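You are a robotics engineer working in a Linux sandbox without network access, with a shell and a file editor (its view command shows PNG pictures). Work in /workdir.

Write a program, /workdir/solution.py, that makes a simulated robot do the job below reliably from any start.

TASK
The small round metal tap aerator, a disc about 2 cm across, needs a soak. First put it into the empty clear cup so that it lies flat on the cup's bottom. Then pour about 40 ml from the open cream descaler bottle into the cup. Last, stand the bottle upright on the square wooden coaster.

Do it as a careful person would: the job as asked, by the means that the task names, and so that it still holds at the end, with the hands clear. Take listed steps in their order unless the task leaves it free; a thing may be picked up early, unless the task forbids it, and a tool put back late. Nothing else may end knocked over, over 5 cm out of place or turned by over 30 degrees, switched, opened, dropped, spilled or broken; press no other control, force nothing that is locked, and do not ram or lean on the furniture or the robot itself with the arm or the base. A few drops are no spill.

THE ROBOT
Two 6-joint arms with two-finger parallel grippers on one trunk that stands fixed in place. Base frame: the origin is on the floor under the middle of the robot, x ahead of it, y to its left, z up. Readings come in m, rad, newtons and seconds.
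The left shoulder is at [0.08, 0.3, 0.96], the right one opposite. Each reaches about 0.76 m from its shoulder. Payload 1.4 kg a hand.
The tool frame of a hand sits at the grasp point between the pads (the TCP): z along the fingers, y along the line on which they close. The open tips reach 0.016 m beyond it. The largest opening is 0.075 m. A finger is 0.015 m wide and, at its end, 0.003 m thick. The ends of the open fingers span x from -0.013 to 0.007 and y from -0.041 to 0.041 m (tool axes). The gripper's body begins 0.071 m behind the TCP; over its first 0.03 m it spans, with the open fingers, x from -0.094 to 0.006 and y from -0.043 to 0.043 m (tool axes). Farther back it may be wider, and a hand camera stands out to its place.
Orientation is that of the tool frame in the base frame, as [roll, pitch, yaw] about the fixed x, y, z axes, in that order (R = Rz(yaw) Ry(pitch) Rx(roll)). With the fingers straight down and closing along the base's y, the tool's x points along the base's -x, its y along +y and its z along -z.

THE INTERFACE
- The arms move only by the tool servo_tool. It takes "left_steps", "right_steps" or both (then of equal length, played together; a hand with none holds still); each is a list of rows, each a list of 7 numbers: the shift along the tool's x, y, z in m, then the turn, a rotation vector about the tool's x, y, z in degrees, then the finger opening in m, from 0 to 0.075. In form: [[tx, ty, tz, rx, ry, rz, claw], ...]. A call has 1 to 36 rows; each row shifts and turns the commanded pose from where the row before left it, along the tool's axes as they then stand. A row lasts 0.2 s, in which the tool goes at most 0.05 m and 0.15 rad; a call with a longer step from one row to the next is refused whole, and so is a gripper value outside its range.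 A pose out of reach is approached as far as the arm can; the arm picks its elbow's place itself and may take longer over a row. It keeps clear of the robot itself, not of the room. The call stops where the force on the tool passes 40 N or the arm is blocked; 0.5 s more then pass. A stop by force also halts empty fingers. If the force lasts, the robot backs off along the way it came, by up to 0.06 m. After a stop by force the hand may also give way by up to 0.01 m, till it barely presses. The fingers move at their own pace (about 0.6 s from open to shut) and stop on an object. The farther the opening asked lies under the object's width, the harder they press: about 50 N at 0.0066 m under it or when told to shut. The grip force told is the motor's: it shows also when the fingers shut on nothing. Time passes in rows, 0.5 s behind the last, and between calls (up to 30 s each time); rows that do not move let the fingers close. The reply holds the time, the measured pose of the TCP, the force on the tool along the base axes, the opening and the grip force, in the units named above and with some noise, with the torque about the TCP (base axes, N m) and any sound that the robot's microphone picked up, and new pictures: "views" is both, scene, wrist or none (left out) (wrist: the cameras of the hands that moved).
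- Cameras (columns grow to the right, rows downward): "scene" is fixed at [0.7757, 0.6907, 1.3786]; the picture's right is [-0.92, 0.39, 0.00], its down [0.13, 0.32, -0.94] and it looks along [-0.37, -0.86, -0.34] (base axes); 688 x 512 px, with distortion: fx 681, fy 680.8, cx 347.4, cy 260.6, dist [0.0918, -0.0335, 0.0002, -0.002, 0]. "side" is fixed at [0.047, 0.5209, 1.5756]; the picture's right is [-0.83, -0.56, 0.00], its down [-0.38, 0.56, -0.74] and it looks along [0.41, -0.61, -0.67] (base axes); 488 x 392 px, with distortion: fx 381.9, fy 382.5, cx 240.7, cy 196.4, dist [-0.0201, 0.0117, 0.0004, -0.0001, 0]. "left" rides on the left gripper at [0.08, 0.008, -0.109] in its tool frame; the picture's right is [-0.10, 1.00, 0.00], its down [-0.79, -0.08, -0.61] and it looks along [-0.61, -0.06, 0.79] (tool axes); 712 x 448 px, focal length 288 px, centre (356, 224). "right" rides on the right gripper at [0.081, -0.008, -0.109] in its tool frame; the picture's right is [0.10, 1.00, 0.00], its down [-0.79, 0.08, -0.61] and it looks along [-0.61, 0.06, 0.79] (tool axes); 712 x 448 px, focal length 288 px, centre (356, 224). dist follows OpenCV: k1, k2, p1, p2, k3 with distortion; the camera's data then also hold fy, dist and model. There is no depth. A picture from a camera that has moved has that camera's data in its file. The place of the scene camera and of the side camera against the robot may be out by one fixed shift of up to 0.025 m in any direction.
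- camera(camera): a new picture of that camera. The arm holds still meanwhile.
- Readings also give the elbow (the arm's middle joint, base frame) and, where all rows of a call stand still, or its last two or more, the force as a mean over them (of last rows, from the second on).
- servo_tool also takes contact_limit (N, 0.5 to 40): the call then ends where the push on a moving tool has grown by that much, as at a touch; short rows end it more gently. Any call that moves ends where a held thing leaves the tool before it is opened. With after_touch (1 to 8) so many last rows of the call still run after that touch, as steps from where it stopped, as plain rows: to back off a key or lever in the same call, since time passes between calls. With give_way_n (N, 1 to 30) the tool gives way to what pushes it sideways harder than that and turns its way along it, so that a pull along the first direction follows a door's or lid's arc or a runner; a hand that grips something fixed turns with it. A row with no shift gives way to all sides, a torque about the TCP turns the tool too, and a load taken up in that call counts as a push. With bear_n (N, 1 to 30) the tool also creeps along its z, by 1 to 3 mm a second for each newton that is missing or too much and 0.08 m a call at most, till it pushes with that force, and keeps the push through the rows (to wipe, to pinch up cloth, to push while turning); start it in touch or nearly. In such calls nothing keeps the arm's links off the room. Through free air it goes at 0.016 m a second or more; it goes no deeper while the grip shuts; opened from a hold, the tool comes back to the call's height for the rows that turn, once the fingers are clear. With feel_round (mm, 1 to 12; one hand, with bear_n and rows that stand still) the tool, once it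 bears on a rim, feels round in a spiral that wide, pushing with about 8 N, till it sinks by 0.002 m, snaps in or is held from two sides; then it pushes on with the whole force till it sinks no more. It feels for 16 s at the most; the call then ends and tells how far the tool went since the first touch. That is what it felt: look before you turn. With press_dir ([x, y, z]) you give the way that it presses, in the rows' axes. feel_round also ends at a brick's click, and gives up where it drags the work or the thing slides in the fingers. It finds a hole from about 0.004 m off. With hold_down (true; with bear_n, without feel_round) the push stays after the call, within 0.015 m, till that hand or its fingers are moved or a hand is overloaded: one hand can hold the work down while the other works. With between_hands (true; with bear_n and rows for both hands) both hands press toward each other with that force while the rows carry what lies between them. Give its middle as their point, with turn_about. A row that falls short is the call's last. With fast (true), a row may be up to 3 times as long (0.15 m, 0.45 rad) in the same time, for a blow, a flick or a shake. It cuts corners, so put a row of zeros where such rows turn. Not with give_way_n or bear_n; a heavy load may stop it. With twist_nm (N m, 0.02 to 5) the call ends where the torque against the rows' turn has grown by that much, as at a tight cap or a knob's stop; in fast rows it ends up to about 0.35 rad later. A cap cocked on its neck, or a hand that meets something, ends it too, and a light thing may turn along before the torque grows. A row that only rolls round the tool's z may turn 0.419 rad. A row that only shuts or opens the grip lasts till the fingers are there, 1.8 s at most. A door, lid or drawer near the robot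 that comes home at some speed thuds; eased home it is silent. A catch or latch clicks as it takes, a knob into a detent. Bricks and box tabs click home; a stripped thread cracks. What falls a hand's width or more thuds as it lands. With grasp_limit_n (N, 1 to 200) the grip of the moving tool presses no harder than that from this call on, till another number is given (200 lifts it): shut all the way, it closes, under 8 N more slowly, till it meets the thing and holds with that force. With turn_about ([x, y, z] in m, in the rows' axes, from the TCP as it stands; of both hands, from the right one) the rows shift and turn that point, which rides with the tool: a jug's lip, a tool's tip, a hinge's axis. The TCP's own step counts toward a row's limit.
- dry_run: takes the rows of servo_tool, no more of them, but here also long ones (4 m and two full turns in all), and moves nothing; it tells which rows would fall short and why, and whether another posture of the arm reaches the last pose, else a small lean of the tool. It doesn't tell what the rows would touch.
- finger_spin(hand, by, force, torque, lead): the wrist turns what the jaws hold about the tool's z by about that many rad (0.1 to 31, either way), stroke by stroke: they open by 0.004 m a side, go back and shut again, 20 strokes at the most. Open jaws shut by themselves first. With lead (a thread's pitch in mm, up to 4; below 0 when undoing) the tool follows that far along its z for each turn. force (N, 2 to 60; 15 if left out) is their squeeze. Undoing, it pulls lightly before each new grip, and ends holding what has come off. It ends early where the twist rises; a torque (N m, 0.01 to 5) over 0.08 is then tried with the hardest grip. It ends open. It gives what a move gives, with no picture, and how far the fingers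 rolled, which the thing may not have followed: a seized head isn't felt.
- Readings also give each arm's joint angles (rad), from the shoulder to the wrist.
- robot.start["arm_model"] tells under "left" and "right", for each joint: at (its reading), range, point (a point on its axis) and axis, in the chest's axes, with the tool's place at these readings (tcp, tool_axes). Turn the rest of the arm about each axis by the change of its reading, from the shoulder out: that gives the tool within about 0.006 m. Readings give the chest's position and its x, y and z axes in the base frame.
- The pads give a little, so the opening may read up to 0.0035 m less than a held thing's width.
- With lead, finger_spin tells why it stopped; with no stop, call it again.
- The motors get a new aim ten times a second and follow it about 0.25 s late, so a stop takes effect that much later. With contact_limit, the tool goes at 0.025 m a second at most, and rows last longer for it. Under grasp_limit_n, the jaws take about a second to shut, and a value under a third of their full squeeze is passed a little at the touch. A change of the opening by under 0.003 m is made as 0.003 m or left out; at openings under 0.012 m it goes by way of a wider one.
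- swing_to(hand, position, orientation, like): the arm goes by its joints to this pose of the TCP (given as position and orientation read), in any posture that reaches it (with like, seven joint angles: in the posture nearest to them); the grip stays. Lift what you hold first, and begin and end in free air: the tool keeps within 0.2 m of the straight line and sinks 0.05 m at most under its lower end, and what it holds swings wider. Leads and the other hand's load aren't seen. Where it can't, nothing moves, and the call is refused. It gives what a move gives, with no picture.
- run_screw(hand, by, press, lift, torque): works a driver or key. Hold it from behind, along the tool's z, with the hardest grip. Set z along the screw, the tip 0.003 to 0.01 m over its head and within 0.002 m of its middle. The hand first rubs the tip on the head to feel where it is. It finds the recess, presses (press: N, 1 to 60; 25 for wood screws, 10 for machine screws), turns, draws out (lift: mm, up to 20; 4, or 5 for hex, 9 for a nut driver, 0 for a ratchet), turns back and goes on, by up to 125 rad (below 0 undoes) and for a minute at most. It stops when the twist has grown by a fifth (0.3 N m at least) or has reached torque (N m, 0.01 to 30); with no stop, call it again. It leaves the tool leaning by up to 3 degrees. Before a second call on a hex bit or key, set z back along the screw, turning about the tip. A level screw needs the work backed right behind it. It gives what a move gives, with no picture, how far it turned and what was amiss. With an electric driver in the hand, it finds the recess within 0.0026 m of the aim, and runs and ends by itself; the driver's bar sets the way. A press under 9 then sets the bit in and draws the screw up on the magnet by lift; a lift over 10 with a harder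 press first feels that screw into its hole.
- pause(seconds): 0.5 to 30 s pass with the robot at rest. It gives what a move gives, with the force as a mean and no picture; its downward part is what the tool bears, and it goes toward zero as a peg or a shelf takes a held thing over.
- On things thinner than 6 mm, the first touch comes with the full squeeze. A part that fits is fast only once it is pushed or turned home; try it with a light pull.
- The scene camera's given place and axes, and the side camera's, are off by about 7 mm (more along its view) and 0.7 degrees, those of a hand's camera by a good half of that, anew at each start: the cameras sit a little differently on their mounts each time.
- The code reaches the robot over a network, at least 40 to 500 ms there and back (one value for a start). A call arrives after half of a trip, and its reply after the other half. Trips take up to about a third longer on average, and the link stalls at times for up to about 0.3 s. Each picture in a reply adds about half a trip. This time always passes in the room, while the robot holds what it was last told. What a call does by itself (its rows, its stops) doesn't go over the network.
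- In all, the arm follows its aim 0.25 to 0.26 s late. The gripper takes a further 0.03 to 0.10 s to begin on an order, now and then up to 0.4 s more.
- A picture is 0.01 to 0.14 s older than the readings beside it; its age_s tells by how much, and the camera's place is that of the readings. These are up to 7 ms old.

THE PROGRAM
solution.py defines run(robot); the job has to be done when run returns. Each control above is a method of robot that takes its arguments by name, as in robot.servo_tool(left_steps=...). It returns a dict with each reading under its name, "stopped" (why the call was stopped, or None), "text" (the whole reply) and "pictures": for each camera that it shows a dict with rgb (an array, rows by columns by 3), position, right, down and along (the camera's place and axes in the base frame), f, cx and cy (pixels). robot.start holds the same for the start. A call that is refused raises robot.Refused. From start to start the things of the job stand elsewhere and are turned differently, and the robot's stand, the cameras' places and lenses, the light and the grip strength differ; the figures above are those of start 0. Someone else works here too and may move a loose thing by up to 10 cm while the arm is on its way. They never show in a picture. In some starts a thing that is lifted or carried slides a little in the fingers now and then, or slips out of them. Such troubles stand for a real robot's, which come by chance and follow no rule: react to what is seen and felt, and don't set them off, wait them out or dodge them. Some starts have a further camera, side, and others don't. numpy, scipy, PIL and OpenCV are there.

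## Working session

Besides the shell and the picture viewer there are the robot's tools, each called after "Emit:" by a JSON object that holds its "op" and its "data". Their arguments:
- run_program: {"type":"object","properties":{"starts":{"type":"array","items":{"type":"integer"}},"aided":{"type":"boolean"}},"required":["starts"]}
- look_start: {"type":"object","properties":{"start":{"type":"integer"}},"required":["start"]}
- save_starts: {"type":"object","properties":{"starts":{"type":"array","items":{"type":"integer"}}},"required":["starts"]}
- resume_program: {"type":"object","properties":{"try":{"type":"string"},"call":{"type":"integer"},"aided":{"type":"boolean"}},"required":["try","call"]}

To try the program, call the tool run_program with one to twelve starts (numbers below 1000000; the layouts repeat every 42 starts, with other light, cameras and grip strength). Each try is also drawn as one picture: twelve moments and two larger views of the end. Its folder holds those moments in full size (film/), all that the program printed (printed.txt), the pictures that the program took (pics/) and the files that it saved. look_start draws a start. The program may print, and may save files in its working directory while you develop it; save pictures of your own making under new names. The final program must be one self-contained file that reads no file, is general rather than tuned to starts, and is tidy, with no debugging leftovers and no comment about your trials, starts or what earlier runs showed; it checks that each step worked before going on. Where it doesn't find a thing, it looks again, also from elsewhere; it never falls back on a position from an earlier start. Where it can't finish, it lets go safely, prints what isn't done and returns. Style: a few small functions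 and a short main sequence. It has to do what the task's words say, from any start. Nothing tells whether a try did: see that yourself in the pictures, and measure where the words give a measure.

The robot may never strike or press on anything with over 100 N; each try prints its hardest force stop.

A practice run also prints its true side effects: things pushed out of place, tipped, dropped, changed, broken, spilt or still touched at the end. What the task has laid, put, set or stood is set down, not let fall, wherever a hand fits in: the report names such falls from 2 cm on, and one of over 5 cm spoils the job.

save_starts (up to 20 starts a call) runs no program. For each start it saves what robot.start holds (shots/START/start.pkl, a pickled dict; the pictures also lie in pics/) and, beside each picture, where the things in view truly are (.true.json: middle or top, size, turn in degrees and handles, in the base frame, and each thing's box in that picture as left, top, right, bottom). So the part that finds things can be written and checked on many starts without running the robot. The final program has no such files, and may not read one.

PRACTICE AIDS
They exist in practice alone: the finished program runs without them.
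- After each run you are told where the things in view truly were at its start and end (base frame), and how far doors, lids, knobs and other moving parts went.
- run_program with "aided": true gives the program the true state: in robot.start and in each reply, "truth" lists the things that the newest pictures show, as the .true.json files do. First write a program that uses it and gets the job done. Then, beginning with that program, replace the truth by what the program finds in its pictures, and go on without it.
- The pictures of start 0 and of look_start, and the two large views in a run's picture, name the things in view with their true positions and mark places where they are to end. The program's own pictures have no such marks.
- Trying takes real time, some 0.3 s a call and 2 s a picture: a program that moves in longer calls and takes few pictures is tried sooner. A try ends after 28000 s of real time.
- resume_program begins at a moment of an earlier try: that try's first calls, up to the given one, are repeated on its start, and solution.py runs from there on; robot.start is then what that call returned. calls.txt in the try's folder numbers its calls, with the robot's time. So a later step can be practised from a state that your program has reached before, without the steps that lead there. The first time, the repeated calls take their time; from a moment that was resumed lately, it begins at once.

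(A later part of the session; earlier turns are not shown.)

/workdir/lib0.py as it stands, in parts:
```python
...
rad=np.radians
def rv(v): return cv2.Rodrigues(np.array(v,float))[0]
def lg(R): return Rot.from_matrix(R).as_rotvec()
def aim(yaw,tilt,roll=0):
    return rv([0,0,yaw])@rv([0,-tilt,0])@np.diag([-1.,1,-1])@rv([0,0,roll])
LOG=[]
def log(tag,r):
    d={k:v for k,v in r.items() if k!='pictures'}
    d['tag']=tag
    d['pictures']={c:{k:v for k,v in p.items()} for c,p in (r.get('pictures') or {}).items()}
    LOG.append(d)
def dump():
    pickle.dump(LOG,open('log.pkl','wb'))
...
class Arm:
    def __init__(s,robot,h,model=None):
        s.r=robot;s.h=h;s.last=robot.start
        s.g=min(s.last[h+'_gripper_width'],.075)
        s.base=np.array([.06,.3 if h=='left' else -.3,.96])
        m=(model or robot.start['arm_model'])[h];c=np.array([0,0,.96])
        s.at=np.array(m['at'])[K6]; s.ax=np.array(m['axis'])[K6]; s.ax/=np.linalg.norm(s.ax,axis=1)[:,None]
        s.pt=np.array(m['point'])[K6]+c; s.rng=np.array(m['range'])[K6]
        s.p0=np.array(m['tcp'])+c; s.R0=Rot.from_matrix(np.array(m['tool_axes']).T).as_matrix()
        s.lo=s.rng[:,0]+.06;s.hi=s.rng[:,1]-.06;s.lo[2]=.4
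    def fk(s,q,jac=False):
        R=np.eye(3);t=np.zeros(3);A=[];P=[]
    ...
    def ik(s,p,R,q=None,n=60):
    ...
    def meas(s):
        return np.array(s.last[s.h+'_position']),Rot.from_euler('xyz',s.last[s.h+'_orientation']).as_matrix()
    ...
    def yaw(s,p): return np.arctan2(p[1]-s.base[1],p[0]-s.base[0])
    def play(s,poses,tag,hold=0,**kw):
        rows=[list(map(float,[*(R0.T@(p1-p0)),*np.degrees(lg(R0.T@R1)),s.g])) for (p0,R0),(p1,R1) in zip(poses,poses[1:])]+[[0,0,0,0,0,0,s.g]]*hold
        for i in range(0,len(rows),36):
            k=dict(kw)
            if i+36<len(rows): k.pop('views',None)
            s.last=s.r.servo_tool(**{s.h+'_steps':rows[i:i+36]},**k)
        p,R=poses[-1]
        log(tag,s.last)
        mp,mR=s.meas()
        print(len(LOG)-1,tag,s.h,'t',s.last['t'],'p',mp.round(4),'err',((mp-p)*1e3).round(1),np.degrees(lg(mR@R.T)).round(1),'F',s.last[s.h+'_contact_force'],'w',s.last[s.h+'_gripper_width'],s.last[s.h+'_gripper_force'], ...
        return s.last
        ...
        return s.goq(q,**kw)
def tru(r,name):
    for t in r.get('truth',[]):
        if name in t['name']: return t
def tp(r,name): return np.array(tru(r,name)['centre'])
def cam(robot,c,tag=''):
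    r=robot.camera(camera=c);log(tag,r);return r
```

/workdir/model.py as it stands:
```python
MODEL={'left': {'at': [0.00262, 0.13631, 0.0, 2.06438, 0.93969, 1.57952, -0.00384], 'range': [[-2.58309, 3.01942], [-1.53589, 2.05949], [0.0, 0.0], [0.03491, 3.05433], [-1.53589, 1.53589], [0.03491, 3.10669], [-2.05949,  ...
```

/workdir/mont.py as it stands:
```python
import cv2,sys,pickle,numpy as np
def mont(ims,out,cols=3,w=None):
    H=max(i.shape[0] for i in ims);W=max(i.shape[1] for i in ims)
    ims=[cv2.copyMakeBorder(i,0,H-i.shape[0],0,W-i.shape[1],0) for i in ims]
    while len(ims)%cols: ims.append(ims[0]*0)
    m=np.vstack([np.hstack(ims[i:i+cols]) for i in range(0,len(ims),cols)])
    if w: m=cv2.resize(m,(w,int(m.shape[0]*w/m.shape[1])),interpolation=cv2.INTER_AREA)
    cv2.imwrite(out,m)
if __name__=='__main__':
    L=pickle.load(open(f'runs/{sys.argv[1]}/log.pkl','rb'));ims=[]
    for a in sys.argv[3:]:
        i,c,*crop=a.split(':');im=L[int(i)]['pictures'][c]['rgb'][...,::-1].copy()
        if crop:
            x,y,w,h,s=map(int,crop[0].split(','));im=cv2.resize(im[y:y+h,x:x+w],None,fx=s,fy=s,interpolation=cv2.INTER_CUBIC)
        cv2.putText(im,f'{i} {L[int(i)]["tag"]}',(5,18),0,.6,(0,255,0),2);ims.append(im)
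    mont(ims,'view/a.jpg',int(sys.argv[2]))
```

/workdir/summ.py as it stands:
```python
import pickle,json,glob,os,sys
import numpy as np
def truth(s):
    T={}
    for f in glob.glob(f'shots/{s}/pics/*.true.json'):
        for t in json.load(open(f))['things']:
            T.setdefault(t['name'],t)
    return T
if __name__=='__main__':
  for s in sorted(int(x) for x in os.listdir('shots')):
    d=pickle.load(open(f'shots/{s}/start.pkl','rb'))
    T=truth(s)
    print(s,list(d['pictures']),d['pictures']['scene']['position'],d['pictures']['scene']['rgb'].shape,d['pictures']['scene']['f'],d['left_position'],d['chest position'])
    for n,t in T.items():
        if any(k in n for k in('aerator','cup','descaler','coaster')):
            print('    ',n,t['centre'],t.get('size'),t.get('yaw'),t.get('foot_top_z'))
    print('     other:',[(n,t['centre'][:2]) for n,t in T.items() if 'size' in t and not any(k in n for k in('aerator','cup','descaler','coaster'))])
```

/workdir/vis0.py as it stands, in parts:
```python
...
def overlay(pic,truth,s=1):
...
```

View /workdir/view/a.jpg

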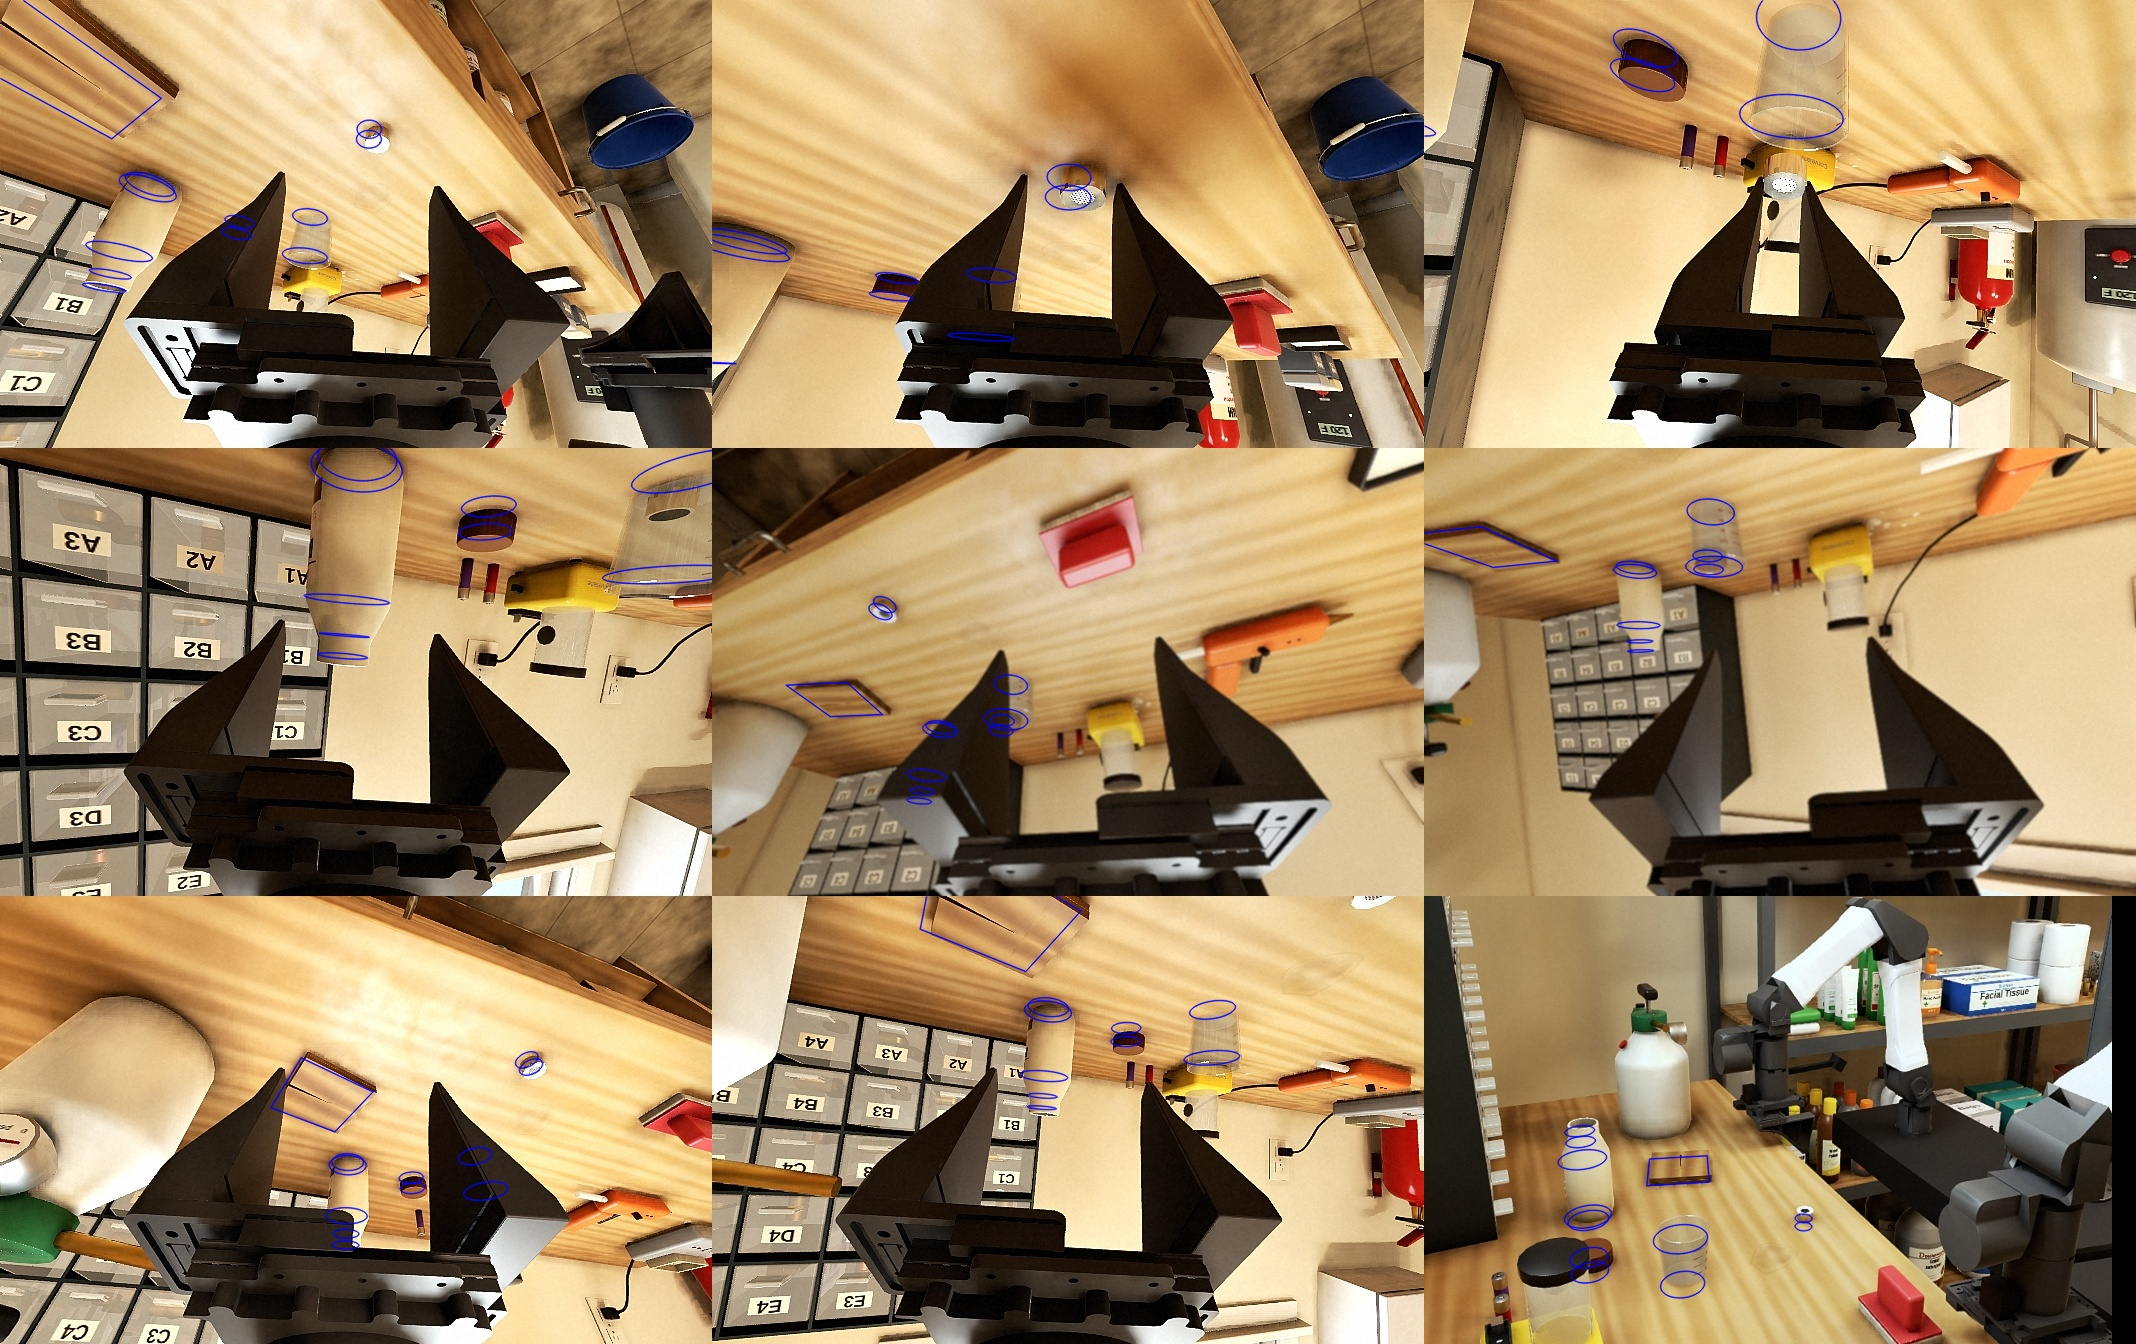

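```bash
cd /workdir; python3 - <<'E'
from vis0 import *
class Rb: pass
rb=Rb();rb.start=pickle.load(open('shots/0/start.pkl','rb'))
A=Arm(rb,'right')
L=pickle.load(open('runs/004_start0/log.pkl','rb'))
# check FK
for r in L[1::3]:
    A.last=r;p,R=A.fk(A.q);print('fk err',((p-A.p)*1e3).round(1),np.degrees(lg(R@A.R.T)).round(2))
pic=rb.start['pictures']['right'];A.last=rb.start
cp=A.R.T@(pic['position']-A.p);cR=A.R.T@np.array([pic['right'],pic['down'],pic['along']]).T
print(cp,cR)
mask=np.zeros((448,712),np.uint8)
cv2.fillPoly(mask,[np.array([[360,165],[300,240],[240,330],[175,345],[175,448],[510,448],[510,345],[470,330],[420,240]])],1)
X,Y=np.meshgrid(np.linspace(.40,.82,15),np.linspace(-.42,.25,20));P=np.c_[X.ravel(),Y.ravel(),np.full(X.size,.92)]
rng=np.random.default_rng(0)
def ev(q):
    p,R=A.fk(q)
    c=p+R@cp;C=R@cR
    if min(p[2],c[2])<1.23 and p[0]>.33: return -1,0
    if p[0]>.62 or p[1]>.05: return -1,0
    d=(P-c)@C;z=np.maximum(d[:,2],1e-3);u=(288*d[:,0]/z+356);v=288*d[:,1]/z+224
    ok=(u>15)&(u<697)&(v>15)&(v<433)
    ok[ok]&=mask[v[ok].astype(int),u[ok].astype(int)]==0
    dist=np.linalg.norm(P-c,axis=1);el=(c[2]-.9)/dist
    return (ok*el**1.5*np.minimum(.45/z,1.2)).mean(),ok.mean()
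for rollmax in(0.01,2):
  res=[]
  for k in range(12):
    lo,hi=A.lo.copy(),A.hi.copy();lo[5],hi[5]=-rollmax,rollmax
    Q=rng.uniform(lo,hi,(400,6));Q[:,0]=rng.uniform(-.3,1.2,400);Q[:,1]=rng.uniform(-.5,.9,400);Q[:,3]=hi[3]
    q=max(Q,key=lambda q:ev(q)[0]);s=ev(q)[0]
    for i in range(1200):
        q2=np.clip(q+rng.normal(0,.15*(1-i/1300),6),lo,hi);s2=ev(q2)[0]
        if s2>s:q,s=q2,s2
    p,R=A.fk(q);res.append((round(s,3),round(ev(q)[1],2),q.round(2),p.round(2),(p+R@cp).round(2)))
  for r in sorted(res,key=lambda r:-r[0])[:8]:print(r)
E
```

```text
fk err [-0.3  0.1  0. ] [-0.04  0.03 -0.02]
fk err [ 0.1 -0.2 -0.1] [-0.07  0.06 -0.03]
fk err [-0.  -0.4 -0.2] [-0.06  0.06  0.  ]
fk err [-0.  -0.1 -0.2] [-0.03  0.09 -0.09]
fk err [ 0.2 -0.1  0.1] [ 0.03 -0.02 -0.03]
fk err [ 0.2 -0.2 -0.2] [ 0.03  0.04 -0.02]
fk err [ 0.2 -0.1 -0.4] [ 0.01 -0.02  0.08]
[ 0.081  -0.0086 -0.1087] [[ 0.0983 -0.7884 -0.6073]
 [ 0.9952  0.0776  0.0604]
 [-0.0004 -0.6103  0.7922]]
(np.float64(0.404), np.float64(0.97), array([-0.07, -0.1 ,  1.24,  1.48,  1.12,  0.01]), array([ 0.33, -0.25,  1.16]), array([ 0.21, -0.29,  1.2 ]))
(np.float64(0.403), np.float64(0.98), array([-0.09, -0.11,  1.25,  1.48,  1.13,  0.01]), array([ 0.33, -0.25,  1.16]), array([ 0.21, -0.3 ,  1.2 ]))
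(np.float64(0.4), np.float64(0.95), array([-0.01, -0.09,  1.25,  1.48,  1.14,  0.01]), array([ 0.33, -0.23,  1.16]), array([ 0.21, -0.28,  1.2 ]))
(np.float64(0.396), np.float64(0.97), array([-0.11, -0.12,  1.25,  1.47,  1.26, -0.01]), array([ 0.33, -0.28,  1.16]), array([ 0.2 , -0.31,  1.2 ]))
(np.float64(0.388), np.float64(0.93), array([ 0.72, -0.07,  1.33,  1.47,  2.42, -0.01]), array([ 0.33, -0.23,  1.17]), array([ 0.2 , -0.24,  1.21]))
(np.float64(0.388), np.float64(0.93), array([ 0.79, -0.07,  1.36,  1.48,  2.52, -0.01]), array([ 0.33, -0.22,  1.17]), array([ 0.2 , -0.24,  1.21]))
(np.float64(0.387), np.float64(0.93), array([ 0.68, -0.09,  1.33,  1.48,  2.41, -0.01]), array([ 0.33, -0.24,  1.17]), array([ 0.2 , -0.25,  1.21]))
(np.float64(0.386), np.float64(0.93), array([ 0.17, -0.11,  1.21,  1.48,  1.52,  0.01]), array([ 0.33, -0.25,  1.16]), array([ 0.21, -0.28,  1.21]))
(np.float64(0.64), np.float64(0.83), array([ 0.94,  0.38,  0.71,  1.48,  2.24, -1.99]), array([ 0.42, -0.04,  1.23]), array([ 0.39, -0.06,  1.36]))
(np.float64(0.638), np.float64(0.89), array([ 0.88,  0.2 ,  0.96,  1.48,  2.3 , -2.  ]), array([ 0.41, -0.1 ,  1.23]), array([ 0.37, -0.11,  1.36]))
(np.float64(0.633), np.float64(0.95), array([ 1.02, -0.18,  1.51,  1.48,  2.47, -1.99]), array([ 0.33, -0.16,  1.2 ]), array([ 0.29, -0.14,  1.33]))
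(np.float64(0.632), np.float64(0.89), array([ 0.84,  0.1 ,  1.07,  1.48,  2.28, -2.  ]), array([ 0.39, -0.13,  1.23]), array([ 0.36, -0.14,  1.36]))
(np.float64(0.604), np.float64(0.81), array([0.01, 0.31, 0.43, 1.36, 0.92, 1.72]), array([ 0.44, -0.16,  1.35]), array([ 0.32, -0.16,  1.42]))
(np.float64(0.602), np.float64(0.78), array([0.16, 0.34, 0.42, 1.33, 1.08, 1.76]), array([ 0.45, -0.12,  1.33]), array([ 0.33, -0.12,  1.41]))
(np.float64(0.599), np.float64(0.8), array([0.09, 0.32, 0.4 , 1.34, 0.99, 1.78]), array([ 0.44, -0.14,  1.35]), array([ 0.32, -0.14,  1.43]))
(np.float64(0.594), np.float64(0.76), array([0.26, 0.27, 0.61, 1.23, 1.2 , 1.74]), array([ 0.45, -0.09,  1.31]), array([ 0.33, -0.09,  1.38]))<stdin>:25: RuntimeWarning: invalid value encountered in power
```

```bash
cd /workdir; python3 - <<'E'
s=open('lib0.py').read()
a=s.index("    def play(s");b=s.index("def tru(")
new='''    def play(s,Q,tag,hold=0,**kw):
        poses=[s.fk(q) for q in Q]
        rows=[list(map(float,[*(R0.T@(p1-p0)),*np.degrees(lg(R0.T@R1)),s.g])) for (p0,R0),(p1,R1) in zip(poses,poses[1:])]+[[0,0,0,0,0,0,s.g]]*hold
        q0=s.q
        for i in range(0,len(rows),36):
            k=dict(kw)
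            if i+36<len(rows): k.pop('views',None)
            s.last=s.r.servo_tool(**{s.h+'_steps':rows[i:i+36]},**k)
        s.qc=Q[-1]
        if s.last['stopped']:
            s.qc=min(Q,key=lambda q:np.linalg.norm(q-s.q)) if 0 else s.q
        s.last['qc']=s.qc;s.last['hand']=s.h;s.last['dq']=s.q-q0
        log(tag,s.last)
        p,R=poses[-1];mp,mR=s.meas()
        print(len(LOG)-1,tag,s.h,'t',s.last['t'],'p',mp.round(4),'err',((mp-p)*1e3).round(1),'lag',np.degrees(s.qc-s.q).round(2),'F',s.last[s.h+'_contact_force'],'w',s.last[s.h+'_gripper_width'],s.last[s.h+'_gripper_force'],s.last['stopped'],[l for l in s.last['text'].split('\\n') if 'reach' in l or 'sound' in l])
        return s.last
    def go(s,p=None,R=None,g=None,step=.03,turn=.12,tag='',**kw):
        p0,R0=s.fk(s.qc)
        p=p0 if p is None else np.array(p,float);R=R0 if R is None else R
        if g is not None: s.g=g
        w=lg(R0.T@R);n=max(1,int(np.ceil(max(np.linalg.norm(p-p0)/step,np.linalg.norm(w)/turn))))
        Q=[s.qc]
        for i in range(1,n+1):
            q,e=s.ik(p0+(p-p0)*i/n,R0@rv(w*i/n),Q[-1]);Q.append(q)
        if e>1e-3: print('unreach',e,q)
        return s.play(Q,tag,**kw)
    def goq(s,q,g=None,step=.035,turn=.12,tag='',**kw):
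        if g is not None: s.g=g
        q0=s.qc;n=1;q=np.array(q)
        while True:
            Q=[q0+(q-q0)*i/n for i in range(n+1)];P=[s.fk(x) for x in Q]
            if all(np.linalg.norm(a[0]-b[0])<step and np.linalg.norm(lg(a[1].T@b[1]))<turn for a,b in zip(P,P[1:])): break
            n+=1
        return s.play(Q,tag,**kw)
    def to(s,p,R,**kw):
        q,e=s.ik(np.array(p),R,s.q)
        if e>1e-3: print('unreach',e,q)
        return s.goq(q,**kw)
    @property
    def pc(s): return s.fk(s.qc)[0]
'''
s=s[:a]+new+s[b:]
s=s.replace("s.lo[2]=.4\n","s.lo[2]=.36;s.qc=s.q\n").replace("<2e-4","<5e-5")
open('lib0.py','w').write(s)
E
cat > exp4.py <<'E'
V1=[0.1,-.11,1.23,1.46,1.4,0];V2=[.88,.2,.96,1.46,2.3,-1.95];V3=[.1,.32,.45,1.34,1.0,1.78]
def run(robot):
  try:
    log('start',robot.start)
    L,R=Arm(robot,'left'),Arm(robot,'right')
    for A in (L,R):
        A.go([.27,A.p[1],1.0],tag='up',g=0)
        A.goq(V1,tag='V1',views='wrist')
    cam(robot,'scene','scene')
    if 'side' in robot.start['pictures']: cam(robot,'side','side')
    for A in (L,R):
        A.goq(V2,tag='V2',views='wrist')
        A.goq(V3,tag='V3',views='wrist')
        A.goq(V1,tag='back')
  finally:
    dump()
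E
cat lib0.py exp4.py > solution.py
```

```text
(no output)
```

Emit:
{"op": "run_program", "data": {"starts": [11,20], "aided": true}}

```text
start 11: the program ran to its end; ended at 44 s after 14 calls; force stops 0; side effects: none; picture: runs/007_start11/film.png
truly, at the start (base frame, m): tap aerator middle [0.506, 0.165, 0.906], turned 114.0 degrees; dosing cup middle [0.452, -0.021, 0.93], turned -8.0 degrees; descaler bottle middle [0.614, -0.074, 0.965], turned 135.0 degrees; split wooden coaster middle [0.418, -0.132, 0.906], turned 122.0 degrees; paint pad middle [0.38, 0.258, 0.927], turned -90.0 degrees; touch-up paint tray middle [0.38, 0.51, 0.91], turned -90.0 degrees; pressure sprayer middle [0.48, -0.363, 1.006], turned -90.0 degrees; sprayer pump handle middle [0.48, -0.362, 1.141], slid to -0.0 (shut 0.0, open 0.09); soap bar middle [0.067, -0.706, 1.0], turned 179.0 degrees; sprayer vent key middle [0.526, -0.362, 1.056], slid to -0.0 (shut 0.0, open 0.003); glue gun middle [0.619, 0.4, 0.915], turned -90.0 degrees; dish soap bottle flip lid middle [0.084, -0.632, 0.776], turned to -0.0 degrees (shut 0.0, open 150.0); soap bar middle [0.069, -0.776, 1.0], turned -177.0 degrees; glue gun trigger middle [0.622, 0.417, 0.915], slid to -0.0 (shut 0.0, open 0.014); left tool drawer middle [0.486, 0.48, 0.761], slid to 0.0 (shut 0.0, open 0.336); trimmer battery middle [0.43, 0.65, 0.932], turned -90.0 degrees
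truly, at the end (base frame, m): tap aerator middle [0.506, 0.165, 0.906], turned 114.0 degrees; dosing cup middle [0.452, -0.021, 0.93], turned -8.0 degrees; descaler bottle middle [0.614, -0.074, 0.965], turned 135.0 degrees; split wooden coaster middle [0.418, -0.132, 0.906], turned 122.0 degrees; sprayer pump handle middle [0.48, -0.362, 1.141], slid to -0.0 (shut 0.0, open 0.09); sprayer thumb trigger middle [0.48, -0.424, 1.105], slid to -0.0 (shut 0.0, open 0.003); paint pad middle [0.38, 0.258, 0.927], turned -90.0 degrees; sprayer vent key middle [0.526, -0.362, 1.056], slid to -0.0 (shut 0.0, open 0.003); pressure sprayer middle [0.48, -0.363, 1.006], turned -90.0 degrees; glue gun switch middle [0.572, 0.412, 0.935], turned to -0.0 degrees (shut 0.0, open 40.0); touch-up paint tray middle [0.38, 0.51, 0.91], turned -90.0 degrees; glue gun middle [0.619, 0.4, 0.915], turned -90.0 degrees; glue gun trigger middle [0.622, 0.417, 0.915], slid to -0.0 (shut 0.0, open 0.014); lantern middle [0.72, 0.2, 0.966], turned 0.0 degrees
truly, parts that move: sprayer pump handle slides from 0 (shut) to 90 (open) mm: -0 at the start, -0 to -0 on the way, -0 at the end; sprayer vent key slides from 0 (shut) to 3 (open) mm: -0 at the start, -0 to -0 on the way, -0 at the end; dish soap bottle flip lid turns from 0 (shut) to 150 (open) degrees: -0 at the start, -0 to -0 on the way, -0 at the end; glue gun trigger slides from 0 (shut) to 14 (open) mm: -0 at the start, -0 to -0 on the way, -0 at the end; left tool drawer slides from 0 (shut) to 336 (open) mm: 0 at the start, 0 to 0 on the way, 0 at the end; sprayer thumb trigger slides from 0 (shut) to 3 (open) mm: -0 at the start, -0 to -0 on the way, -0 at the end; glue gun switch turns from 0 (shut) to 40 (open) degrees: -0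 at the start, -0 to -0 on the way, -0 at the end; lantern battery bay spring contact slides from 0 (shut) to 4 (open) mm: -0 at the start, -0 to -0 on the way, -0 at the end
1 up left t 1.5 p [0.2687 0.3006 1.0003] err [-1.3  0.7  0.3] lag [ 0.21  0.1  -0.08 -0.25 -0.   -0.02] F [2.7, -1.5, 0.3] w 0.0 40.1 None []
2 V1 left t 3.3 p [0.3325 0.2465 1.1569] err [ 1.9  2.1 -1.4] lag [ 0.34 -0.4   0.06  0.06 -0.17  0.11] F [2.2, 0.5, 1.9] w 0.0 40.5 None []
3 up right t 4.4 p [ 0.2683 -0.4616  1.0033] err [-1.7  1.4  3.3] lag [-0.1   0.71  0.08 -0.37  0.13  0.07] F [-1.0, -0.1, 2.1] w 0.0 39.8 None []
4 V1 right t 6.8 p [ 0.3309 -0.2435  1.152 ] err [ 0.3  1.  -6.4] lag [-0.46  0.52 -2.01  1.26 -0.69 -0.4 ] F [-1.0, -1.7, -4.9] w 0.0 39.9 None []
7 V2 left t 12.4 p [0.4057 0.1045 1.2302] err [-0.5  1.4 -1.3] lag [ 0.11  0.34 -0.69  0.23  0.29 -0.4 ] F [-0.4, 1.9, -1.5] w 0.0 40.0 None []
8 V3 left t 21.5 p [0.4447 0.1332 1.3357] err [ 0.4 -1.5 -2.4] lag [-0.34  0.74 -1.83  0.86 -0.63  0.29] F [2.9, -0.2, 4.2] w 0.0 40.4 None []
9 back left t 25.4 p [0.3331 0.243  1.1601] err [ 2.5 -1.4  1.8] lag [ 0.23 -0.8   1.09 -0.34  0.8   0.  ] F [0.5, -0.7, 0.3] w 0.0 39.9 None []
10 V2 right t 30.9 p [ 0.4046 -0.1049  1.2324] err [-1.5 -1.8  0.8] lag [ 0.11  0.34  0.   -0.34  0.57 -0.11] F [2.0, 1.6, 2.4] w 0.0 39.4 None []
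11 V3 right t 40.2 p [ 0.4459 -0.135   1.3352] err [ 1.6 -0.2 -3. ] lag [-0.06 -0.57  0.69 -0.63 -0.29  0.46] F [2.5, 1.4, 3.4] w 0.0 39.1 None []
12 back right t 44.1 p [ 0.3332 -0.2423  1.159 ] err [2.6 2.2 0.6] lag [-0.06 -0.52  0.4   0.23  0.52 -0.11] F [3.6, 0.5, 5.3] w 0.0 39.9 None []

start 20: the program ran to its end; ended at 44 s after 14 calls; force stops 0; side effects: none; picture: runs/007_start20/film.png
truly, at the start (base frame, m): tap aerator middle [0.651, 0.101, 0.906], turned 86.0 degrees; dosing cup middle [0.649, 0.174, 0.93], turned 122.0 degrees; descaler bottle middle [0.571, 0.083, 0.965], turned 23.0 degrees; split wooden coaster middle [0.63, -0.111, 0.906], turned 176.0 degrees; paint pad middle [0.523, 0.32, 0.927], turned -90.0 degrees; pressure sprayer middle [0.623, -0.301, 1.006], turned -90.0 degrees; touch-up paint tray middle [0.58, 0.51, 0.91], turned -90.0 degrees; sprayer vent key middle [0.669, -0.3, 1.056], slid to -0.0 (shut 0.0, open 0.003); sprayer thumb trigger middle [0.623, -0.362, 1.105], slid to -0.0 (shut 0.0, open 0.003); right tool drawer middle [0.686, -0.18, 0.761], slid to 0.0 (shut 0.0, open 0.336); sprayer pump handle middle [0.623, -0.3, 1.141], slid to -0.0 (shut 0.0, open 0.09); left tool drawer middle [0.686, 0.48, 0.761], slid to 0.0 (shut 0.0, open 0.336); dish soap bottle flip lid middle [0.284, -0.632, 0.776], turned to -0.0 degrees (shut 0.0, open 150.0); soap bar middle [0.269, -0.636, 0.973], turned 179.0 degrees; soap bar middle [0.266, -0.636, 1.0], turned -177.0 degrees; glue gun switch middle [0.772, 0.412, 0.935], turned to -0.0 degrees (shut 0.0, open 40.0)
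truly, at the end (base frame, m): tap aerator middle [0.651, 0.101, 0.906], turned 86.0 degrees; dosing cup middle [0.649, 0.174, 0.93], turned 122.0 degrees; descaler bottle middle [0.571, 0.083, 0.965], turned 23.0 degrees; split wooden coaster middle [0.63, -0.111, 0.906], turned 176.0 degrees; sprayer pump handle middle [0.623, -0.3, 1.141], slid to -0.0 (shut 0.0, open 0.09); sprayer thumb trigger middle [0.623, -0.362, 1.105], slid to -0.0 (shut 0.0, open 0.003); paint pad middle [0.523, 0.32, 0.927], turned -90.0 degrees; pressure sprayer middle [0.623, -0.301, 1.006], turned -90.0 degrees; sprayer vent key middle [0.669, -0.3, 1.056], slid to -0.0 (shut 0.0, open 0.003); soap bar middle [0.266, -0.636, 1.0], turned -177.0 degrees; soap bar middle [0.269, -0.636, 0.973], turned 179.0 degrees
truly, parts that move: sprayer vent key slides from 0 (shut) to 3 (open) mm: -0 at the start, -0 to -0 on the way, -0 at the end; sprayer thumb trigger slides from 0 (shut) to 3 (open) mm: -0 at the start, -0 to -0 on the way, -0 at the end; right tool drawer slides from 0 (shut) to 336 (open) mm: 0 at the start, 0 to 0 on the way, 0 at the end; sprayer pump handle slides from 0 (shut) to 90 (open) mm: -0 at the start, -0 to -0 on the way, -0 at the end; left tool drawer slides from 0 (shut) to 336 (open) mm: 0 at the start, 0 to 0 on the way, 0 at the end; dish soap bottle flip lid turns from 0 (shut) to 150 (open) degrees: -0 at the start, -0 to -0 on the way, -0 at the end; glue gun switch turns from 0 (shut) to 40 (open) degrees: -0 at the start, -0 to -0 on the way, -0 at the end; dish soap bottle flip lid turns from 0 (shut) to 150 (open) degrees: -0 at the start, -0 to -0 on the way, -0 at the end
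1 up left t 1.8 p [0.2719 0.3    0.9996] err [ 1.9 -0.7 -0.4] lag [-0.13 -0.52  0.39  0.02  0.   -0.24] F [1.4, -0.9, 0.7] w 0.0 40.3 None []
2 V1 left t 3.7 p [0.3327 0.246  1.1543] err [ 2.   1.6 -4.1] lag [ 0.11 -0.   -1.03  0.74 -0.4   0.  ] F [-1.0, 0.8, -2.6] w 0.0 39.4 None []
3 up right t 5.5 p [ 0.2738 -0.2999  0.9991] err [ 3.8 -0.3 -0.9] lag [ 0.07 -0.59  0.34  0.48  0.11  0.19] F [5.5, -0.7, 2.4] w 0.0 36.2 None []
4 V1 right t 7.3 p [ 0.3333 -0.246   1.155 ] err [ 2.7 -1.5 -3.3] lag [ 0.23 -0.63 -0.11  0.06 -0.29  0.11] F [-1.7, -0.9, -4.7] w 0.0 36.4 None []
7 V2 left t 12.7 p [0.4049 0.1058 1.2319] err [-1.3  2.9  0.4] lag [ 0.23  0.74 -0.69  0.23  0.4  -0.11] F [-1.7, 6.5, -7.2] w 0.0 39.9 None []
8 V3 left t 21.9 p [0.4461 0.1336 1.3343] err [ 1.8 -1.1 -3.8] lag [-0.29  0.23 -1.2   0.46 -0.4   0.  ] F [4.8, -0.9, 6.9] w 0.0 40.2 None []
9 back left t 25.7 p [0.3327 0.2428 1.1586] err [ 2.  -1.6  0.2] lag [-0.17 -0.11  0.06  0.46  0.   -0.57] F [3.2, -0.4, 5.5] w 0.0 39.9 None []
10 V2 right t 31.0 p [ 0.4059 -0.1052  1.2312] err [-0.3 -2.2 -0.5] lag [ 0.34  0.46 -0.57  0.34  0.4  -0.23] F [-1.9, -5.3, -6.7] w 0.0 36.1 None []
11 V3 right t 40.1 p [ 0.4453 -0.1344  1.3357] err [ 1.   0.3 -2.5] lag [ 0.06  0.86 -2.29  1.38  0.11  0.46] F [-4.0, 1.7, -5.9] w 0.0 36.4 None []
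12 back right t 44.0 p [ 0.3322 -0.2434  1.1583] err [ 1.6  1.1 -0. ] lag [ 0.11 -0.23  0.    0.34  0.69  0.11] F [2.9, 0.8, 5.5] w 0.0 36.5 None []
```

```bash
cd /workdir; python3 - <<'E'
from vis0 import *
from mont import mont
import summ
ims=[]
L=pickle.load(open('runs/007_start20/log.pkl','rb'));T=L[0]['truth']
ims+=[overlay(list(L[i]['pictures'].values())[0],T) for i in (2,7,8,4,10,11)]
L=pickle.load(open('runs/007_start11/log.pkl','rb'));T=L[0]['truth']
ims+=[overlay(list(L[i]['pictures'].values())[0],T) for i in (4,10,11)]
mont(ims,'view/a.jpg')
for s in range(32):
    d=pickle.load(open(f'shots/{s}/start.pkl','rb'))
    if abs(d['right_position'][1]+.3)>.01 or d['right_position'][2]>.9 or abs(d['right_position'][0]-d['left_position'][0])>.02: print(s,d['left_position'],d['right_position'],d['right_orientation'])
E
```

```text
11 [0.3056, 0.2999, 1.033] [0.2366, -0.463, 1.0345] [-3.133, 0.0, 3.138]
```

View /workdir/view/a.jpg

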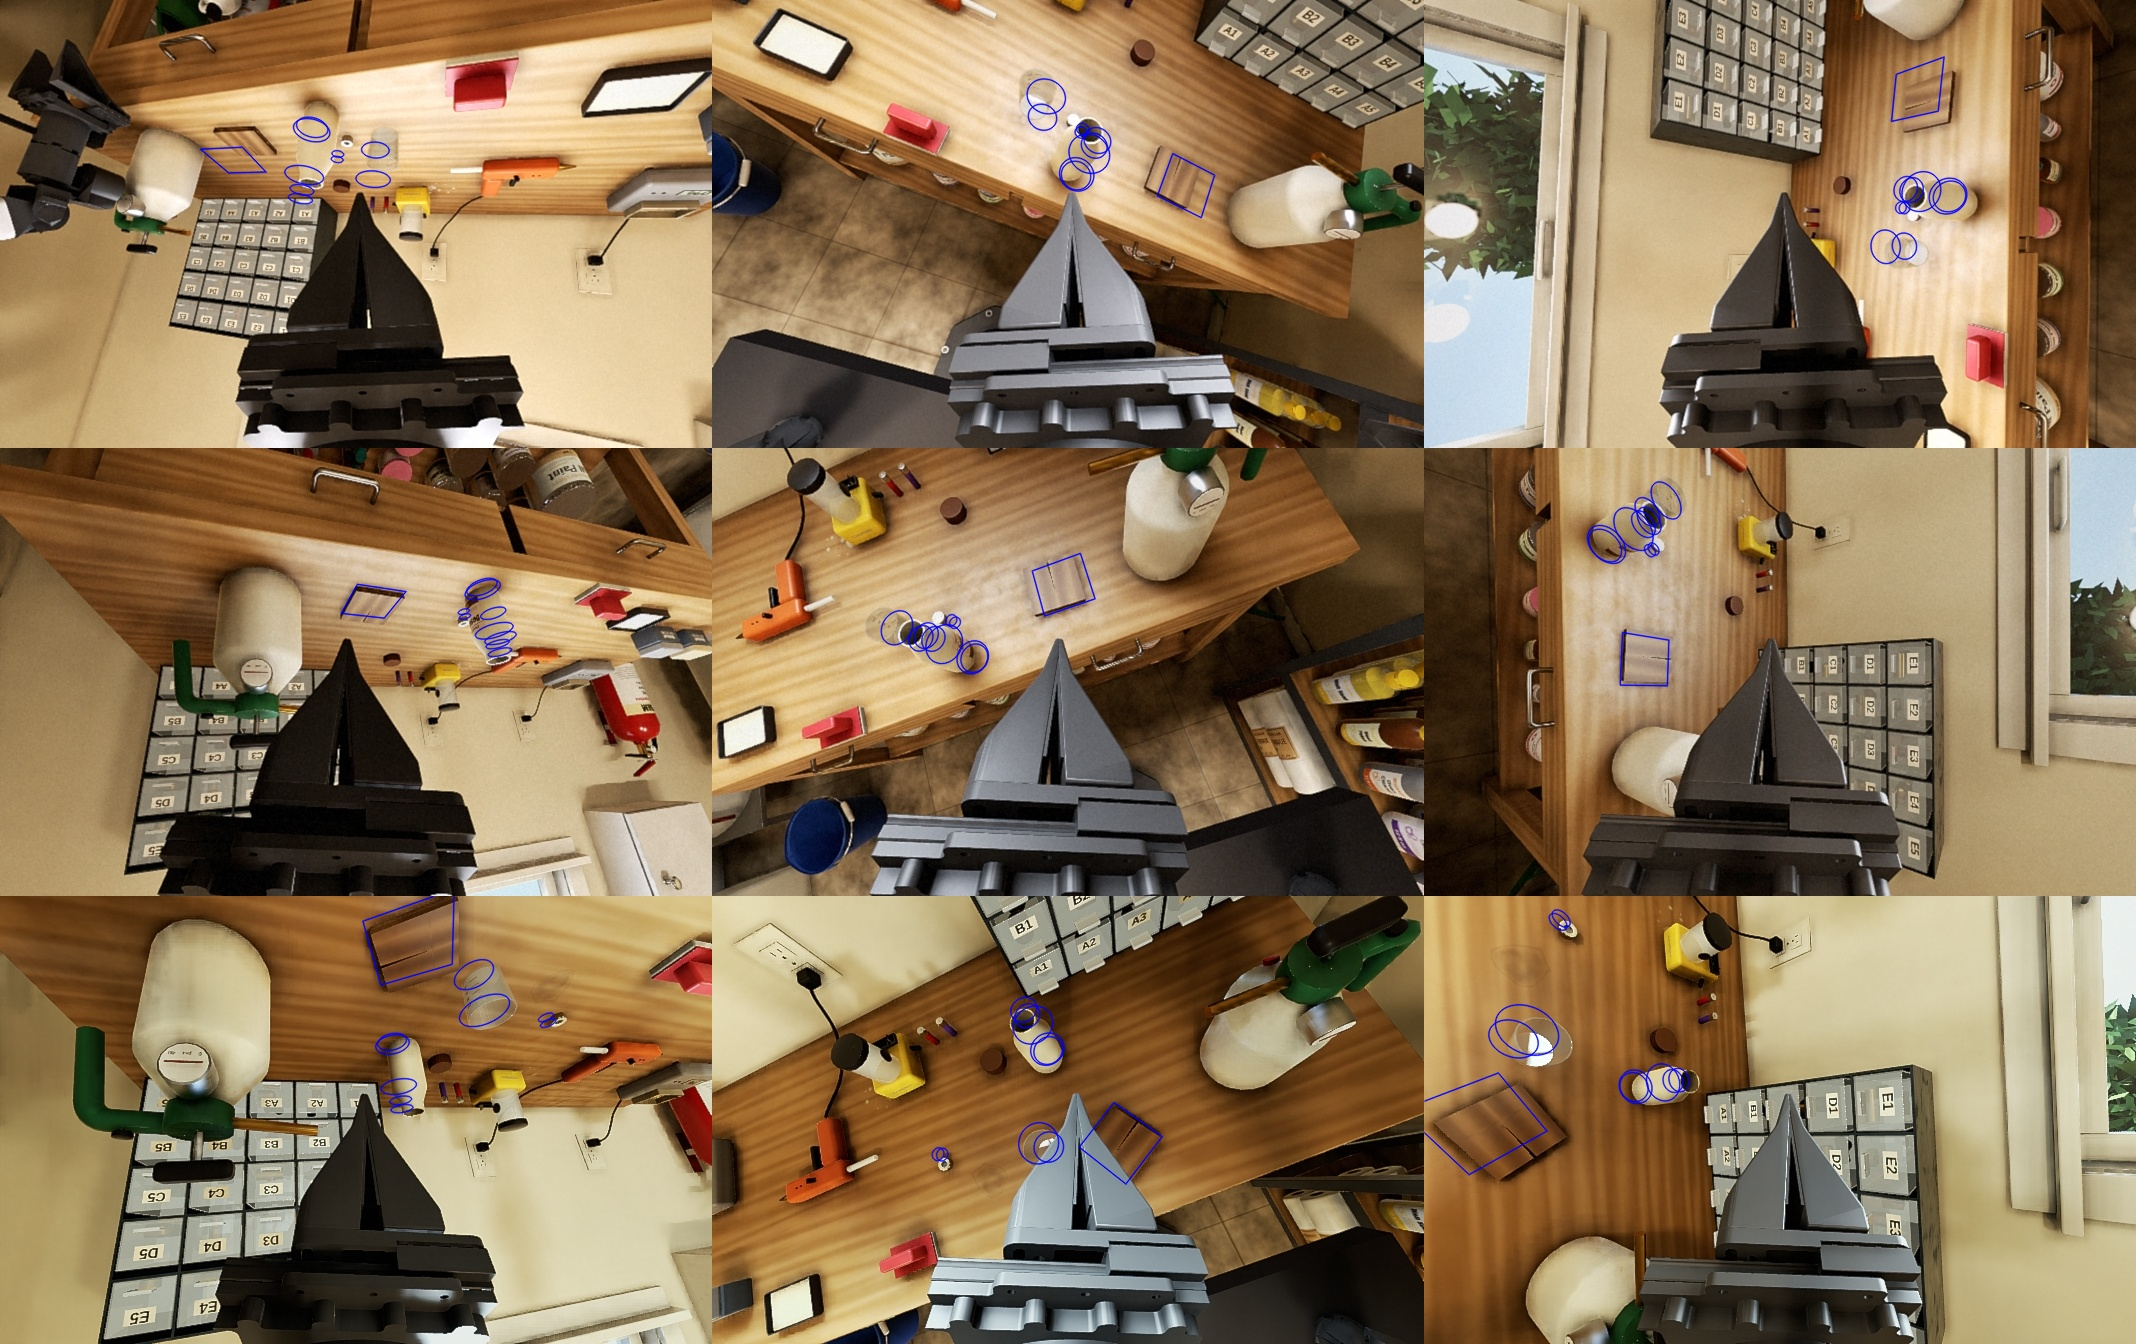

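```bash
cd /workdir; cat >> lib0.py <<'E'
_OUT=open('out.txt','w') if __name__!='lib0' else None
def print(*a):
    if _OUT: _OUT.write(' '.join(map(str,a))+'\n');_OUT.flush()
    else: __import__('builtins').print(*a)
E
cat > exp5.py <<'E'
def run(robot):
  try:
    log('start',robot.start)
    L,R=Arm(robot,'left',MODEL),Arm(robot,'right',MODEL)
    c=np.array([.605,.038,.9]);b=np.array([.683,-.151,.97]);t=rad(66)
    A=R;y0=A.yaw(b);Rb=aim(y0,t);d=np.array([np.cos(y0),np.sin(y0),0])
    g=b-d*.003
    A.to(g-d*.08+[0,0,.03],Rb,tag='pre',views='wrist')
    A.go(g-d*.05,Rb,tag='pre')
    r=A.go(g,Rb,tag='at',views='both',step=.015)
    r=A.go(tag='grip',g=0,grasp_limit_n=40)
    r=A.go(A.pc+[0,0,.09],tag='lift',views='both',step=.015);ob=A.R.T@(tp(r,'descaler')-A.p);print(tru(r,'descaler'),ob)
    L.last=R.last
    L.to(c+[-.05,.13,.10],aim(rad(-35),rad(45)),tag='obs',views='both')
    y=rad(25);psi=rad(35);a=np.array([np.cos(y),np.sin(y),0]);d=np.cos(psi)*np.cross([0,0,1],a)+np.sin(psi)*a;k=np.cross([0,0,1],d)
    def pose(phi):
        Q=rv(k*phi);u=Q@[0,0,1];e=Q@d
        h=np.interp(np.degrees(phi),[0,45,60,75,90],[.145,.085,.06,.045,.035])
        lip=c+[0,0,.06+h]-d*np.interp(np.degrees(phi),[0,45],[.04,.008])
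        ctr=lip-e*.018-u*.065
        Rt=Q@aim(y,t)
        return ctr-Rt@ob,Rt
    R.go(*pose(0),tag='pre',step=.015,views='wrist')
    r=R.go(*pose(rad(25)),tag='pre',step=.015,hold=1,views='wrist')
    r=R.go(*pose(rad(45)),tag='pre',step=.015,hold=1,views='wrist')
    r=R.go(*pose(rad(60)),tag='pre',step=.015,hold=1,views='both')
    for a_ in list(range(66,87,2)):
        r=R.go(*pose(rad(a_)),tag=f'a{a_}',step=.015,turn=.04,hold=2,views='wrist')
        print(tru(r,'descaler'),(pose(rad(a_))[0]+pose(rad(a_))[1]@ob).round(3))
        cam(robot,'left',f'a{a_}')
        robot.pause(seconds=3)
        cam(robot,'left',f'b{a_}')
    cam(robot,'scene','end')
    r=R.go(*pose(rad(45)),tag='back',step=.03,views='both')
    r=R.go(*pose(rad(20)),tag='back',step=.03,views='wrist')
    cam(robot,'left','end');cam(robot,'side','end')
  finally:
    dump()
E
cat lib0.py model.py exp5.py > solution.py
```

```text
(no output)
```

Emit:
{"op": "resume_program", "data": {"try": "runs/004_start0", "call": 14, "aided": true}}

```text
start 0: the program crashed; ended at 36 s after 9 calls; force stops 0; side effects: descaler is still touched; picture: runs/008_start0/film.png
truly, at the start (base frame, m): tap aerator middle [0.425, -0.021, 0.906], turned 65.0 degrees; dosing cup middle [0.607, 0.037, 0.93], turned -147.0 degrees; descaler bottle middle [0.683, -0.151, 0.965], turned 32.0 degrees; split wooden coaster middle [0.538, -0.224, 0.906], turned 74.0 degrees; paint pad middle [0.43, 0.21, 0.927], turned -90.0 degrees; touch-up paint tray middle [0.43, 0.46, 0.91], turned -90.0 degrees; pressure sprayer middle [0.53, -0.411, 1.006], turned -90.0 degrees; right tool drawer middle [0.536, -0.23, 0.761], slid to 0.0 (shut 0.0, open 0.336); left tool drawer middle [0.536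, 0.43, 0.761], slid to 0.0 (shut 0.0, open 0.336); glue gun switch middle [0.622, 0.362, 0.935], turned to -0.0 degrees (shut 0.0, open 40.0); sprayer vent key middle [0.576, -0.41, 1.056], slid to -0.0 (shut 0.0, open 0.003); glue gun middle [0.669, 0.35, 0.915], turned -90.0 degrees; sprayer pump handle middle [0.53, -0.41, 1.141], slid to -0.0 (shut 0.0, open 0.09); sprayer thumb trigger middle [0.53, -0.472, 1.105], slid to -0.0 (shut 0.0, open 0.003); glue gun trigger middle [0.672, 0.367, 0.915], slid to -0.0 (shut 0.0, open 0.014); dish soap bottle flip lid middle [0.134, -0.682, 0.776], turned to -0.0 degrees (shut 0.0, open 150.0)
truly, at the end (base frame, m): tap aerator middle [0.606, 0.029, 0.91], turned -32.0 degrees; dosing cup middle [0.605, 0.038, 0.93], turned -145.0 degrees; descaler bottle middle [0.592, -0.031, 1.017], turned 41.0 degrees; split wooden coaster middle [0.538, -0.224, 0.906], turned 74.0 degrees; descaler cap middle [0.7, -0.03, 0.91], turned 0.0 degrees; paint pad middle [0.43, 0.21, 0.927], turned -90.0 degrees; glue gun switch middle [0.622, 0.362, 0.935], turned to -0.0 degrees (shut 0.0, open 40.0); lantern middle [0.77, 0.15, 0.966], turned 0.0 degrees; glue gun middle [0.669, 0.35, 0.915], turned -90.0 degrees; rechargeable battery middle [0.8, 0.03, 0.925], turned 0.0 degrees; glue gun trigger middle [0.672, 0.367, 0.915], slid to -0.0 (shut 0.0, open 0.014); rechargeable battery middle [0.8, 0.07, 0.925], turned 0.0 degrees; lantern battery bay spring contact middle [0.804, 0.127, 0.958], slid to -0.0 (shut 0.0, open 0.004); pipe coupling middle [0.834, -0.174, 1.01], turned -90.0 degrees; glue gun cord middle [0.831, 0.262, 0.949]; pipe elbow middle [0.842, -0.189, 1.09], turned -90.0 degrees
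truly, parts that move: right tool drawer slides from 0 (shut) to 336 (open) mm: 0 at the start, 0 to 0 on the way, 0 at the end; left tool drawer slides from 0 (shut) to 336 (open) mm: 0 at the start, 0 to 0 on the way, 0 at the end; glue gun switch turns from 0 (shut) to 40 (open) degrees: -0 at the start, -0 to -0 on the way, -0 at the end; sprayer vent key slides from 0 (shut) to 3 (open) mm: -0 at the start, -0 to -0 on the way, -0 at the end; sprayer pump handle slides from 0 (shut) to 90 (open) mm: -0 at the start, -0 to -0 on the way, -0 at the end; sprayer thumb trigger slides from 0 (shut) to 3 (open) mm: -0 at the start, -0 to -0 on the way, -0 at the end; glue gun trigger slides from 0 (shut) to 14 (open) mm: -0 at the start, -0 to -0 on the way, -0 at the end; dish soap bottle flip lid turns from 0 (shut) to 150 (open) degrees: -0 at the start, -0 to -0 on the way, -0 at the end
Traceback (most recent call last):
  File "solution.py", line 132, in run
    r=R.go(*pose(rad(45)),tag='pre',step=.015,hold=1,views='wrist')
  File "solution.py", line 82, in go
    return s.play(Q,tag,**kw)
           ~~~~~~^^^^^^^^^^^^
  File "solution.py", line 64, in play
    s.last=s.r.servo_tool(**{s.h+'_steps':rows[i:i+36]},**k)
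           ~~~~~~~~~~~~~~^^^^^^^^^^^^^^^^^^^^^^^^^^^^^^^^^^^
Refused: row 2 steps farther than a row can; nothing moved
```

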